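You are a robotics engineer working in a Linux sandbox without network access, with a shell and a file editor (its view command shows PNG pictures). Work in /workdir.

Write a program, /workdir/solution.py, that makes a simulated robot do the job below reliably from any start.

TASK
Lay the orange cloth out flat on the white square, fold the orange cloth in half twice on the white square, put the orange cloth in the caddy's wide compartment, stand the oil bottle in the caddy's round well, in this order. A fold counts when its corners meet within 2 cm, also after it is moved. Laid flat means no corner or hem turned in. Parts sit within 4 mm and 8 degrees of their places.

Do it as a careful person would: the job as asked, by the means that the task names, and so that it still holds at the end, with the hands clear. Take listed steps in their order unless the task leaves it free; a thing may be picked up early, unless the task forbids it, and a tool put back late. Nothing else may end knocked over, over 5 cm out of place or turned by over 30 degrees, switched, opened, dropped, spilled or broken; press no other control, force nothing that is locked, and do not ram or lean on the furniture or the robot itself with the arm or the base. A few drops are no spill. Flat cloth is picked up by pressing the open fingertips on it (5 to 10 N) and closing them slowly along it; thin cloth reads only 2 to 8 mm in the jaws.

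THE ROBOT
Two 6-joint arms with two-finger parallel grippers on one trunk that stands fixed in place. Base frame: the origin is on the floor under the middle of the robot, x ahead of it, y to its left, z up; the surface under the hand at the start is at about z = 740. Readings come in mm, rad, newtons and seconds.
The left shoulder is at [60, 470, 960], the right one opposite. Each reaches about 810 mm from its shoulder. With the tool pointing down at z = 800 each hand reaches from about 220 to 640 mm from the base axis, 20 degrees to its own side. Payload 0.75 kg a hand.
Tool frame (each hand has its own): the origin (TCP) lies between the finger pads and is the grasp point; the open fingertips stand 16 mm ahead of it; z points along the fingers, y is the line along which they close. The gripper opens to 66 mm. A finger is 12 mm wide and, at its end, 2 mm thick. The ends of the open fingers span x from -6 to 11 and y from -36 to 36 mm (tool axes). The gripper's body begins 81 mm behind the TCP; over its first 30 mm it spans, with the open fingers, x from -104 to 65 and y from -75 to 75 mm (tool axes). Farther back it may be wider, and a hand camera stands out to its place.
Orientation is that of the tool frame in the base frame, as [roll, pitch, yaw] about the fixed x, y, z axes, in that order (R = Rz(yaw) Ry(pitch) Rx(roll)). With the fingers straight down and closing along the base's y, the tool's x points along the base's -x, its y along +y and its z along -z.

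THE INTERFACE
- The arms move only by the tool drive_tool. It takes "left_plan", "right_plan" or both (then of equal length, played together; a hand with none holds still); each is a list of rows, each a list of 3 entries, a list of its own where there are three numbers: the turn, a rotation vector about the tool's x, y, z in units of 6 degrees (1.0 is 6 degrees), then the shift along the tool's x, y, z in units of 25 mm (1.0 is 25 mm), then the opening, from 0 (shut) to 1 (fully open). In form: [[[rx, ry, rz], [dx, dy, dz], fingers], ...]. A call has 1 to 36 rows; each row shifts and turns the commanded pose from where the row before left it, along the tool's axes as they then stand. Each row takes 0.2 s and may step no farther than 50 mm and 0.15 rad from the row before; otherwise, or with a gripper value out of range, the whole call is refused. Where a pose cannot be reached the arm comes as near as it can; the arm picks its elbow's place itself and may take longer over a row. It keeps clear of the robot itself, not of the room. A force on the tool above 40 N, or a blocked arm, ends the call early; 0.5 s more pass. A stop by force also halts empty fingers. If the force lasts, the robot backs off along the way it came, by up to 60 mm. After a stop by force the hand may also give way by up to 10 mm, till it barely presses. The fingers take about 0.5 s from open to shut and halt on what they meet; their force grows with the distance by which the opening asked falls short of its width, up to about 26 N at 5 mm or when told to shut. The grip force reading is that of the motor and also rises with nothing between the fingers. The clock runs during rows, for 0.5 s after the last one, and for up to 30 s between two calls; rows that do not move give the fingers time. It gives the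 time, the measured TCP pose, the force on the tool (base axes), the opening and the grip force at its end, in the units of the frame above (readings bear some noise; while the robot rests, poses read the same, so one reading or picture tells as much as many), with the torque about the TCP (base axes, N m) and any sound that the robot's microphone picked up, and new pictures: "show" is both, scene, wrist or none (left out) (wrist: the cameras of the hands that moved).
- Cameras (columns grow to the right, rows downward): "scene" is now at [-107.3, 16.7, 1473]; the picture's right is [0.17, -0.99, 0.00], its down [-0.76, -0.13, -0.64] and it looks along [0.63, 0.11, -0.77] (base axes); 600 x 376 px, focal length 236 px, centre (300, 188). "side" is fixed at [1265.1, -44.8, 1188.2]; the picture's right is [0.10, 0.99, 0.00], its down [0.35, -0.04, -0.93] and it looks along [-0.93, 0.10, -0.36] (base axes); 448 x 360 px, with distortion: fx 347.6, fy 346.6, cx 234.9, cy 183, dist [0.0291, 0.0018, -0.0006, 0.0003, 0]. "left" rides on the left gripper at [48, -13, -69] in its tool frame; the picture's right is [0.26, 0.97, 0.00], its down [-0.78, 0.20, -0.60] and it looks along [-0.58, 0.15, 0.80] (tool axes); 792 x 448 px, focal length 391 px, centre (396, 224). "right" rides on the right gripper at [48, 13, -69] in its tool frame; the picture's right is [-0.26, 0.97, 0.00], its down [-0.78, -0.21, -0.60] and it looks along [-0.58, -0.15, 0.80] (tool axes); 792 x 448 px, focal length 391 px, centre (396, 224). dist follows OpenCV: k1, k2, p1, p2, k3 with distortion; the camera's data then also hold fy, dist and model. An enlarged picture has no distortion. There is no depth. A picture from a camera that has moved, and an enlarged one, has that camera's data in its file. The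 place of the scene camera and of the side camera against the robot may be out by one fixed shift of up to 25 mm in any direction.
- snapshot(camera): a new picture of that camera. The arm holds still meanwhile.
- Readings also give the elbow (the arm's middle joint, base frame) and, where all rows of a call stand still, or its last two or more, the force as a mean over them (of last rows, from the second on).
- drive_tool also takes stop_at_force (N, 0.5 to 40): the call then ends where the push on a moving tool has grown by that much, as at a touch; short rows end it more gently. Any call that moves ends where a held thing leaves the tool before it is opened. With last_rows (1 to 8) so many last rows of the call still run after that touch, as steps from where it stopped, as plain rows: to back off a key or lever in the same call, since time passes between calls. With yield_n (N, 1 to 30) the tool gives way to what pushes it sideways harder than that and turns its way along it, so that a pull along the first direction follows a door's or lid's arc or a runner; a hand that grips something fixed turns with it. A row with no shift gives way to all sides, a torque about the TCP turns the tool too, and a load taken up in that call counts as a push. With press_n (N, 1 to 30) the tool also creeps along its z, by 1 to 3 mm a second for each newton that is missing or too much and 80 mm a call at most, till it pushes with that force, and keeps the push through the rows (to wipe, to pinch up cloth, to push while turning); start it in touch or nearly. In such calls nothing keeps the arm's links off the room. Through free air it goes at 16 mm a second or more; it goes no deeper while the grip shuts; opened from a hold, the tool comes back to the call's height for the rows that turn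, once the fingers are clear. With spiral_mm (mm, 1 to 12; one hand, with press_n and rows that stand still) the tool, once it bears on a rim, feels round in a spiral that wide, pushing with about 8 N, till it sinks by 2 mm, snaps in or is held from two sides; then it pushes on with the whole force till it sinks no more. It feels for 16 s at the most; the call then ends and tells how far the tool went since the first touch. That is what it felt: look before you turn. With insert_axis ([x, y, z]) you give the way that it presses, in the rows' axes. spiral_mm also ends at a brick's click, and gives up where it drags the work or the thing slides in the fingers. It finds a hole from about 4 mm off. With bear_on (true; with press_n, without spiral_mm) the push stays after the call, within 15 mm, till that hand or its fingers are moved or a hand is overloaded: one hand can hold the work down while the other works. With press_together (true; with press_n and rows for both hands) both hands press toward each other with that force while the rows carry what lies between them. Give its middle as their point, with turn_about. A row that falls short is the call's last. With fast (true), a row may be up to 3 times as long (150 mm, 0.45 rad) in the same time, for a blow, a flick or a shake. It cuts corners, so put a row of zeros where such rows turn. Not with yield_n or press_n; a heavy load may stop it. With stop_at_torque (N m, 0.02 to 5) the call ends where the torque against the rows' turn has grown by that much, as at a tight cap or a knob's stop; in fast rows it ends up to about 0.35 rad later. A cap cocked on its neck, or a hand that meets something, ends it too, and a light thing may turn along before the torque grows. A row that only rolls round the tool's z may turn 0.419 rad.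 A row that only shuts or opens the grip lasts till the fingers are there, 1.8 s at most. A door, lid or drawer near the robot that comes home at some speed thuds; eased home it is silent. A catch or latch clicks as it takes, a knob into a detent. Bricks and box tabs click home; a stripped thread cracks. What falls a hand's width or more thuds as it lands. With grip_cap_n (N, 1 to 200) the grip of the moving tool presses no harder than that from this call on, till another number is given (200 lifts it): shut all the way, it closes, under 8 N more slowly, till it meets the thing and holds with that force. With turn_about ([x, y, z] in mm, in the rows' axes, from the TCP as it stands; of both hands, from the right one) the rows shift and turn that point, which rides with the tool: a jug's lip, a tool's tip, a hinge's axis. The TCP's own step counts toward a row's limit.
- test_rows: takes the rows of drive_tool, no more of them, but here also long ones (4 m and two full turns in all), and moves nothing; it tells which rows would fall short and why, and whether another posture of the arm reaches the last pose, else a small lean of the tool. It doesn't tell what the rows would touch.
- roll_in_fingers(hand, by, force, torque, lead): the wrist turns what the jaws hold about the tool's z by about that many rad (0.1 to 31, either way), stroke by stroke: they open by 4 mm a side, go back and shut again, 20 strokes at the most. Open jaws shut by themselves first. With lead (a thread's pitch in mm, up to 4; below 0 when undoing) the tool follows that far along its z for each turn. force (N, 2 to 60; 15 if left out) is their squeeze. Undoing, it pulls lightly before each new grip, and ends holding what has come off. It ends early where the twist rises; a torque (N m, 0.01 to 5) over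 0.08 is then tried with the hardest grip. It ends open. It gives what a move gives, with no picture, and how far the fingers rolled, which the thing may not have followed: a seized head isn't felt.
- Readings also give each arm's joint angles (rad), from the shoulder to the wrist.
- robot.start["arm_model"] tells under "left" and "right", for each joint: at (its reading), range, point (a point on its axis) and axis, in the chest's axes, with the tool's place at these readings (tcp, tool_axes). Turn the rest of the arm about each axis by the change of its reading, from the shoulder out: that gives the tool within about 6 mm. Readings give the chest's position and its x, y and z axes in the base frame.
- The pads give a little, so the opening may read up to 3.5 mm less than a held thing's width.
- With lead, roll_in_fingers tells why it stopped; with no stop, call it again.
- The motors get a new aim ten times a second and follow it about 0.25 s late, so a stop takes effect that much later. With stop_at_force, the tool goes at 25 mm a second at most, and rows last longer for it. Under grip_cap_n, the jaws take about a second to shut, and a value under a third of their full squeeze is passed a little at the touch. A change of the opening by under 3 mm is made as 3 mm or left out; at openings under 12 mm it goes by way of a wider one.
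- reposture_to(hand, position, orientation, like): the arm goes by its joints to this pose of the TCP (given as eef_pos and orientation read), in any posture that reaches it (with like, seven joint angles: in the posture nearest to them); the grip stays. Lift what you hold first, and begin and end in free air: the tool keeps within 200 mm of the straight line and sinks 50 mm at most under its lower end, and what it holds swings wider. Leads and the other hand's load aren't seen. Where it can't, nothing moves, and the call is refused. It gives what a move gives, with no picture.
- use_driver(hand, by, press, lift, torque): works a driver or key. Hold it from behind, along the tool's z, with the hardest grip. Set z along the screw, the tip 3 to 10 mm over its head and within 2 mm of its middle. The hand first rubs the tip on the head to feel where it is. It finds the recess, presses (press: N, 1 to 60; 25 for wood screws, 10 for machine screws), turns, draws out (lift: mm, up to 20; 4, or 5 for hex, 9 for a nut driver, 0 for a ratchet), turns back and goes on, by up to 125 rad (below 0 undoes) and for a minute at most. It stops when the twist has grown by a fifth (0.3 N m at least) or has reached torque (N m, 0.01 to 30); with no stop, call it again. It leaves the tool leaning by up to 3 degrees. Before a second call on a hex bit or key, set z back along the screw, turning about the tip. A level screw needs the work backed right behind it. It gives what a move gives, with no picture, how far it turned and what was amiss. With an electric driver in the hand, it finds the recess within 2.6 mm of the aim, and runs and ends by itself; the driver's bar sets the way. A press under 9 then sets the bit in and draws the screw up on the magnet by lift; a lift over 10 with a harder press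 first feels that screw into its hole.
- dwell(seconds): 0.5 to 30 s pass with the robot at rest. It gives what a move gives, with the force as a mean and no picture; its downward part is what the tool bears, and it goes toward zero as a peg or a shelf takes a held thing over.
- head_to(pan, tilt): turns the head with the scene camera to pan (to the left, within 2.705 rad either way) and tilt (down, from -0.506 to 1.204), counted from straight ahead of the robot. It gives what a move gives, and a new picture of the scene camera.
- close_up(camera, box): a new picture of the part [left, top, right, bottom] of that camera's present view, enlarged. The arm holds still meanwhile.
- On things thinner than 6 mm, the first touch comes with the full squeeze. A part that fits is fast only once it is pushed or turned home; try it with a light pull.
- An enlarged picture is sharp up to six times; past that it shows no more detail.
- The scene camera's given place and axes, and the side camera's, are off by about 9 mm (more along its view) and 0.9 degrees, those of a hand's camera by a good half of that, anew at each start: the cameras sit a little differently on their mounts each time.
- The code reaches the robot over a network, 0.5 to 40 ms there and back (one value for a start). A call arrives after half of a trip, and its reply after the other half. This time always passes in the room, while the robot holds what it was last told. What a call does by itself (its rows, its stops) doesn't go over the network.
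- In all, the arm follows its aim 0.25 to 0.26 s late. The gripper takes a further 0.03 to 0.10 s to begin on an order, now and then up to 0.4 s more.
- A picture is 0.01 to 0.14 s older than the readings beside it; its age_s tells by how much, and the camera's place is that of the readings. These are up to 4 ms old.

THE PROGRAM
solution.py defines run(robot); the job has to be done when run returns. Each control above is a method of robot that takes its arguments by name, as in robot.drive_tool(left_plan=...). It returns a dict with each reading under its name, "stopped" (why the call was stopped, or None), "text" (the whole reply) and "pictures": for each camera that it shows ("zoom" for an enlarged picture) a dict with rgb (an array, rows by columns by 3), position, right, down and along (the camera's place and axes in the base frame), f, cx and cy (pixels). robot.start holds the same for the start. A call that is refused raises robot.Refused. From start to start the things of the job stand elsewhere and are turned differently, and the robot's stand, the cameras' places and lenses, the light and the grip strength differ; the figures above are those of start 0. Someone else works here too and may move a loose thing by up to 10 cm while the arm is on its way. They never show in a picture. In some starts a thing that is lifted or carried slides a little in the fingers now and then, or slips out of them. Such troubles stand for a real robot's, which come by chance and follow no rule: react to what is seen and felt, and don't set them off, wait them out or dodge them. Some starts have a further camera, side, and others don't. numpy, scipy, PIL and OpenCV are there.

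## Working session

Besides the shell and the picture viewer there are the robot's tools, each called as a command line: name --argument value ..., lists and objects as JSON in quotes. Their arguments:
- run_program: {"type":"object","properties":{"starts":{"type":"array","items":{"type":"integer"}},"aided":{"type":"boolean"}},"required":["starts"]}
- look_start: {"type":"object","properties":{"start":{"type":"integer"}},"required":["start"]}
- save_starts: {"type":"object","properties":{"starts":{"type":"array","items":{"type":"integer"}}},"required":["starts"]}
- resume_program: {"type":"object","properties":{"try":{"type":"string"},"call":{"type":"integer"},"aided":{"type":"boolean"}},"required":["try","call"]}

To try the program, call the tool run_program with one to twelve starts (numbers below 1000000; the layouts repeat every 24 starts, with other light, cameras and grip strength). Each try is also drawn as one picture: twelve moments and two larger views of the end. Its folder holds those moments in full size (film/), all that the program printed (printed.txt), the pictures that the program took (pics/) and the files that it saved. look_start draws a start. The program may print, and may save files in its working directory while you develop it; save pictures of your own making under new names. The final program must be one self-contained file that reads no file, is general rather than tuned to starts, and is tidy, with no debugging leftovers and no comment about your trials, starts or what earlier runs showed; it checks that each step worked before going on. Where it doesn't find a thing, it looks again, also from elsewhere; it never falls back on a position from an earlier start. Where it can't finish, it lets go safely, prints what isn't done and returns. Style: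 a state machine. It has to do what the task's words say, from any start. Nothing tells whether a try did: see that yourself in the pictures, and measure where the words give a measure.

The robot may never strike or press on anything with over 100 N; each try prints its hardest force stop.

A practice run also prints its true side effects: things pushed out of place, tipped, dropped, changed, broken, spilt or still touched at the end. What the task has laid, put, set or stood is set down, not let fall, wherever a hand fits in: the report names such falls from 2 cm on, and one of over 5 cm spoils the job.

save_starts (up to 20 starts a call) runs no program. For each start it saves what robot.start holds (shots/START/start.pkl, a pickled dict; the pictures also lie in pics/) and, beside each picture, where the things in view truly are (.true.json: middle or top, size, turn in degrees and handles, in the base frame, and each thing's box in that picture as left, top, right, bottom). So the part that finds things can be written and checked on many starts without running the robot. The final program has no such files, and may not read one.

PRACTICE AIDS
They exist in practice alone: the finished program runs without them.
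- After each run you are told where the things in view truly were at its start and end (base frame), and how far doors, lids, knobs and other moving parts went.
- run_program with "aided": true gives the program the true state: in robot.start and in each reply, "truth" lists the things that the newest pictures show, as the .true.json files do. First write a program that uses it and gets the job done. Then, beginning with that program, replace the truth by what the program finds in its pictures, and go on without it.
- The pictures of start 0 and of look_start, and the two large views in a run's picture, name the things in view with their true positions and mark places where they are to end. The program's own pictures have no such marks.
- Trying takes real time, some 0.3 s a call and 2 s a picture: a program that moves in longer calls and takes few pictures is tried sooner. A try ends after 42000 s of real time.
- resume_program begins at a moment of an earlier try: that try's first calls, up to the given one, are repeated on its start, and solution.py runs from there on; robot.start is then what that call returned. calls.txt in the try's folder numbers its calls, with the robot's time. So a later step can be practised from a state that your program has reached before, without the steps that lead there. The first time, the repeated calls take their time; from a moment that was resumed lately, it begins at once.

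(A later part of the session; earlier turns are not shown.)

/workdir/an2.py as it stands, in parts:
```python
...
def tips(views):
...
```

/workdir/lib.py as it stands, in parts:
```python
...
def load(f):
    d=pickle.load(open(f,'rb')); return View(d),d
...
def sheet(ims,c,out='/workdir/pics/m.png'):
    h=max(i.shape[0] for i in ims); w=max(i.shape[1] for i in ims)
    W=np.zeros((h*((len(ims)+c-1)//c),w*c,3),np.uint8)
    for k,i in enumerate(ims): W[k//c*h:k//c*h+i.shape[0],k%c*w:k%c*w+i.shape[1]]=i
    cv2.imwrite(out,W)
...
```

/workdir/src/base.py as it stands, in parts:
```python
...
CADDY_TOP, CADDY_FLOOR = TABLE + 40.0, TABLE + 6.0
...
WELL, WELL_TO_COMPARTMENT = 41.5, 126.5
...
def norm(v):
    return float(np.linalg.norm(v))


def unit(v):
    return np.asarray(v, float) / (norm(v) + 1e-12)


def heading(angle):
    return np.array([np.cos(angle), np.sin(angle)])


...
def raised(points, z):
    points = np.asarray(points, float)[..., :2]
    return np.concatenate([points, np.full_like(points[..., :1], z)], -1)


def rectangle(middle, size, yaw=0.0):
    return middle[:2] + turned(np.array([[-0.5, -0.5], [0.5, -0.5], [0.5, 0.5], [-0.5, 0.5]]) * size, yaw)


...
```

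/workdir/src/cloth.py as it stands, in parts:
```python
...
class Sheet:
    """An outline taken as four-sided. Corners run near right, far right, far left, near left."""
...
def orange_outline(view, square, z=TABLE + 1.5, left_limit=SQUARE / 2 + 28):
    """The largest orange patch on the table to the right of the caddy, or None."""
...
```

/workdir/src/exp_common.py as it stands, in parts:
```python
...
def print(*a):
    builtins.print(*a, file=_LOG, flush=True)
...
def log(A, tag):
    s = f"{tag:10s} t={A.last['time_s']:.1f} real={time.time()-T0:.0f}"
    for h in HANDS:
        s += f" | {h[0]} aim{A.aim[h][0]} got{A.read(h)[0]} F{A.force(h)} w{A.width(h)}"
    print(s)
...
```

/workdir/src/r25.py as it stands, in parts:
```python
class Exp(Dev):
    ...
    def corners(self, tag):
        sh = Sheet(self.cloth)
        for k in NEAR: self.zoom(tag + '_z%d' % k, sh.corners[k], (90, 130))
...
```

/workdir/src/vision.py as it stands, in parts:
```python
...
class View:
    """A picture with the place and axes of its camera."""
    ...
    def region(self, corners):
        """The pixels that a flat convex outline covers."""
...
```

View /workdir/pics/m.png

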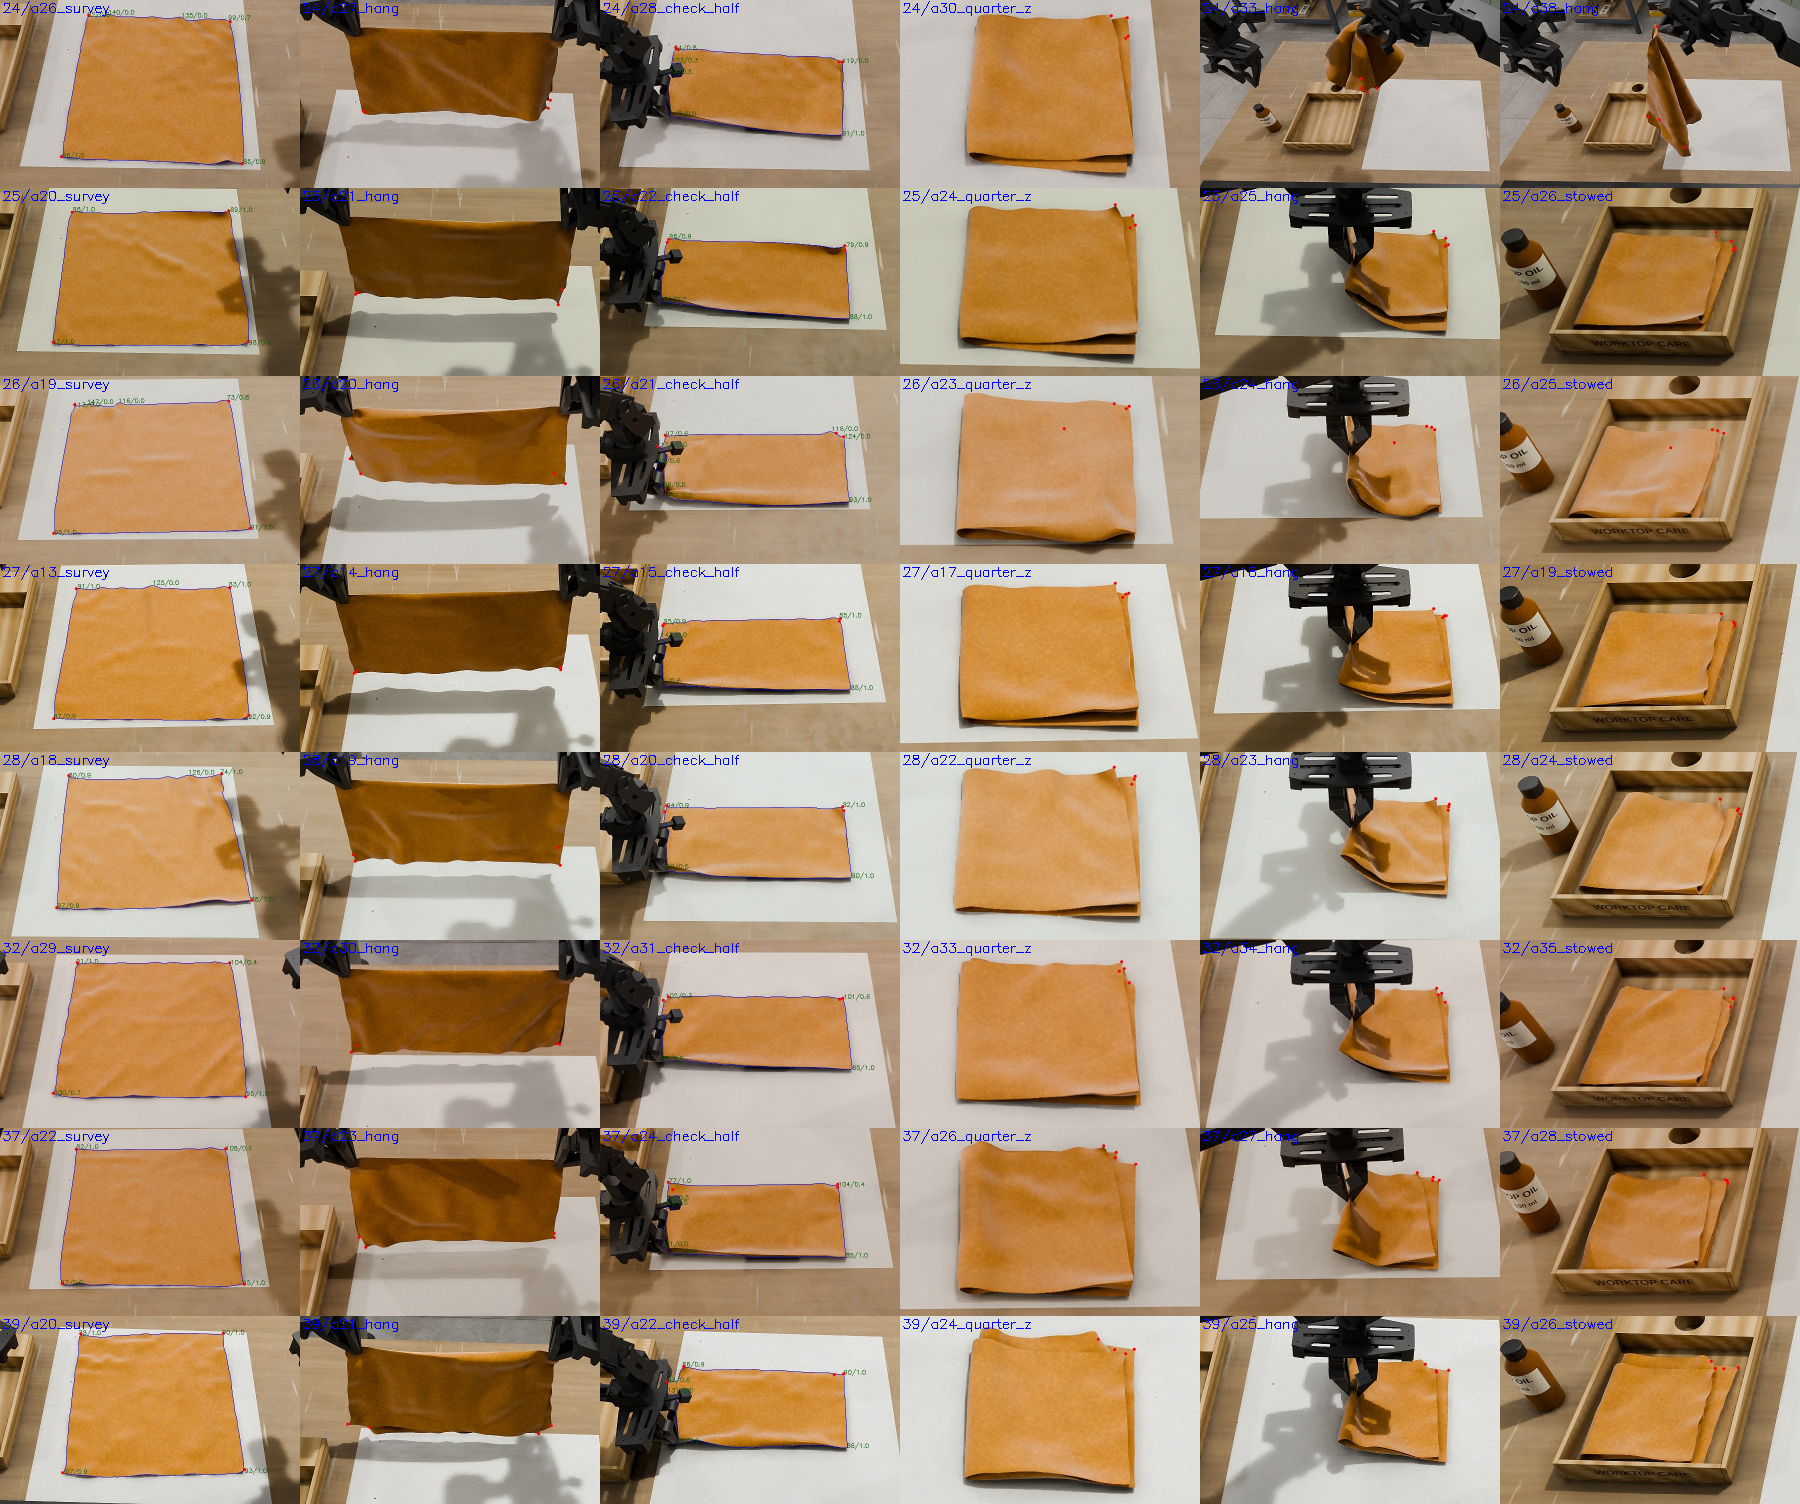

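```bash
cd /workdir && cat lib.py; cat > an43.py <<'E'
from lib import *
import sys
for r in sys.argv[1:]:
  for f in sorted(glob.glob(f'runs/{r}_start*/v*_check_half.pkl')):
    d=pickle.load(open(f,'rb')); v=View(d); o=orange_outline(v,d['square']); s=Sheet(o)
    C=np.array(d['truth']['own_corners'])[:,:2]+d['dS']; k=np.argsort(C[:,1]); R,L=C[k[:2]].mean(0),C[k[2:]].mean(0)
    h=d['hands']['left'][0][:2]
    def mirror(a,b):
        n=unit(a-b); return h+2*n*(((a+b)/2-h)@n)
    T=mirror(R,L)
    print(f[5:18],'R',(s.corners[1]-R).round(),(s.tips[1].place-R).round(),'L',(s.corners[2]-L).round(),(s.tips[2].place-L).round(),'tip-mirror',(mirror(s.tips[1].place,s.tips[2].place)-T).round(),'near-right - T',(s.corners[0]-T).round(),'sides',s.sides.round(),'L-h',(L-h).round(), 'far',int(norm(R-L)))
E
python3 an43.py 033 028
```

```text
import pickle,glob,sys
exec(open('/workdir/src/base.py').read()+open('/workdir/src/vision.py').read()+open('/workdir/src/cloth.py').read()+open('/workdir/src/things.py').read())
np.set_printoptions(precision=1,suppress=True,linewidth=200)
def load(f):
    d=pickle.load(open(f,'rb')); return View(d),d
def rect(v,c,size,z,k=2.0):
    g=np.stack(np.meshgrid(np.arange(size[0]/2,-size[0]/2,-1/k),np.arange(size[1]/2,-size[1]/2,-1/k),indexing='ij'),-1)+c
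    p=v.project(raised(g,z)).astype(np.float32)
    return cv2.remap(v.rgb,p[...,0],p[...,1],cv2.INTER_LINEAR).astype(np.uint8)[...,::-1].copy()
def sheet(ims,c,out='/workdir/pics/m.png'):
    h=max(i.shape[0] for i in ims); w=max(i.shape[1] for i in ims)
    W=np.zeros((h*((len(ims)+c-1)//c),w*c,3),np.uint8)
    for k,i in enumerate(ims): W[k//c*h:k//c*h+i.shape[0],k%c*w:k%c*w+i.shape[1]]=i
    cv2.imwrite(out,W)
def tru(d,name):
    return next((t for t in d['truth'] or [] if name in t['name']),None)
033_start24/v R [13. -5.] [ 1. -3.] L [  2. -10.] [1. 5.] tip-mirror [0. 2.] near-right - T [ -6. -18.] sides [160. 287. 138. 288.] L-h [142.   4.] far 292
033_start25/v R [ 4. -2.] [ 7. -3.] L [3. 1.] [ 7. -1.] tip-mirror [ 0. -4.] near-right - T [-10. -11.] sides [143. 314. 125. 310.] L-h [131.  -0.] far 311
033_start26/v R [ 3. -7.] [-7. -7.] L [14.  1.] [12. -6.] tip-mirror [-17.   2.] near-right - T [-20. -11.] sides [141. 320. 138. 285.] L-h [117.  16.] far 312
033_start27/v R [ 1. -2.] [ 6. -0.] L [ 4. -1.] [ 3. -1.] tip-mirror [ 3. -3.] near-right - T [-12.  -7.] sides [142. 314. 127. 306.] L-h [129.   8.] far 313
033_start28/v R [ 5. -2.] [11. -1.] L [7. 1.] [ 6. -1.] tip-mirror [ 5. -6.] near-right - T [ -6. -18.] sides [142. 314. 131. 301.] L-h [131.  14.] far 311
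033_start29/v R [ 5. -5.] [2. 1.] L [4. 5.] [3. 0.] tip-mirror [-1.  3.] near-right - T [ -8. -17.] sides [142. 321. 125. 311.] L-h [130.   1.] far 310
033_start32/v R [ 5. -5.] [-0. -4.] L [8. 5.] [5. 2.] tip-mirror [-5.  2.] near-right - T [-15.  -9.] sides [147. 319. 127. 309.] L-h [127.   7.] far 309
033_start34/v R [ 6. -3.] [-3. -2.] L [12.  4.] [ 4. 11.] tip-mirror [-7. 16.] near-right - T [-10.  -7.] sides [152. 296. 144. 303.] L-h [136.  11.] far 289
033_start37/v R [ 7. -0.] [-0. -1.] L [ 6. -9.] [14.  6.] tip-mirror [-13.  20.] near-right - T [-5. -6.] sides [153. 283. 141. 290.] L-h [141.   7.] far 292
033_start39/v R [ 2. -7.] [ 0. -9.] L [16. 30.] [26. -8.] tip-mirror [-24.   9.] near-right - T [-12.  -7.] sides [150. 327. 148. 277.] L-h [134.  18.] far 289
028_start12/v R [ 5. -3.] [13.  2.] L [ 9. -1.] [-1.  7.] tip-mirror [13. -5.] near-right - T [ -1. -18.] sides [147. 291. 145. 286.] L-h [142.  12.] far 290
028_start14/v R [ 3. -0.] [ 1. -1.] L [ 8. 12.] [9. 9.] tip-mirror [-8. 14.] near-right - T [-14.   4.] sides [152. 301. 140. 291.] L-h [135.   3.] far 289
028_start16/v R [ 7. -2.] [ 4. -1.] L [6. 1.] [9. 2.] tip-mirror [-4.  5.] near-right - T [ -9. -10.] sides [147. 317. 130. 306.] L-h [130.   9.] far 313
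028_start6/v2 R [21. -5.] [23.  3.] L [ 5. 15.] [-1.  8.] tip-mirror [21. -8.] near-right - T [ 3. -4.] sides [147. 332. 132. 287.] L-h [129.  14.] far 312
028_start7/v2 R [ 8. -1.] [6. 0.] L [16. 17.] [12. 15.] tip-mirror [-7. 20.] near-right - T [-19.   9.] sides [145. 314. 134. 300.] L-h [119.  -4.] far 295
028_start8/v2 R [11. -4.] [17. -5.] L [11. 15.] [1. 3.] tip-mirror [ 15. -15.] near-right - T [ -6. -16.] sides [143. 329. 136. 300.] L-h [126.  13.] far 310
```

```bash
cd /workdir && cat > an44.py <<'E'
from lib import *
ims=[]
for f in sorted(glob.glob('runs/033_start*/v*_stowed.pkl')+glob.glob('runs/028_start*/v*_stowed.pkl')):
    v,d=load(f); rgb=cv2.GaussianBlur(v.rgb,(0,0),.7); L=np.log(rgb+6); red,yel=L[...,0]-L[...,1],L[...,0]-L[...,2]
    M=d['well']-WELL_TO_COMPARTMENT*heading(d['caddy_yaw'])
    top=v.region(raised(rectangle(d['well']+[0,-60],(40,60)),CADDY_TOP)); core=v.region(raised(rectangle(M,(90,90)),CADDY_FLOOR+5))
    r0,y0=np.median(red[top]),np.median(yel[top]); print(f[5:16],'wood %.2f %.2f cloth-wood %.2f %.2f'%(r0,y0,np.median(red[core])-r0,np.median(yel[core])-y0), v.size)
    a=np.ascontiguousarray(v.rgb.astype(np.uint8)[...,::-1]); g=lambda x,k:cv2.applyColorMap(np.clip(100+x*k,0,255).astype(np.uint8),cv2.COLORMAP_JET)
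    ims+=[cv2.resize(i,(300,230),interpolation=cv2.INTER_AREA) for i in (a,g(red-r0,500),g(yel-y0,150))]
sheet(ims[:30],6)
E
python3 an44.py
```

```text
028_start12 wood 0.10 0.24 cloth-wood 0.16 0.36 [600 376]
028_start14 wood 0.12 0.29 cloth-wood 0.17 0.42 [600 376]
028_start16 wood 0.18 0.38 cloth-wood 0.20 0.55 [600 376]
028_start6/ wood 0.25 0.71 cloth-wood 0.25 2.03 [600 376]
028_start7/ wood 0.19 0.50 cloth-wood 0.21 0.70 [600 376]
028_start8/ wood 0.09 0.21 cloth-wood 0.15 0.55 [600 376]
033_start25 wood 0.16 0.49 cloth-wood 0.23 0.75 [600 376]
033_start26 wood 0.14 0.35 cloth-wood 0.13 0.26 [600 376]
033_start27 wood 0.17 0.46 cloth-wood 0.20 0.64 [600 376]
033_start28 wood 0.11 0.30 cloth-wood 0.18 0.46 [600 376]
033_start29 wood 0.17 0.47 cloth-wood 0.21 0.68 [600 376]
033_start32 wood 0.18 0.40 cloth-wood 0.21 0.59 [600 376]
033_start34 wood 0.13 0.30 cloth-wood 0.16 0.34 [600 376]
033_start37 wood 0.18 0.41 cloth-wood 0.20 0.53 [600 376]
033_start39 wood 0.15 0.41 cloth-wood 0.22 0.71 [600 376]
```

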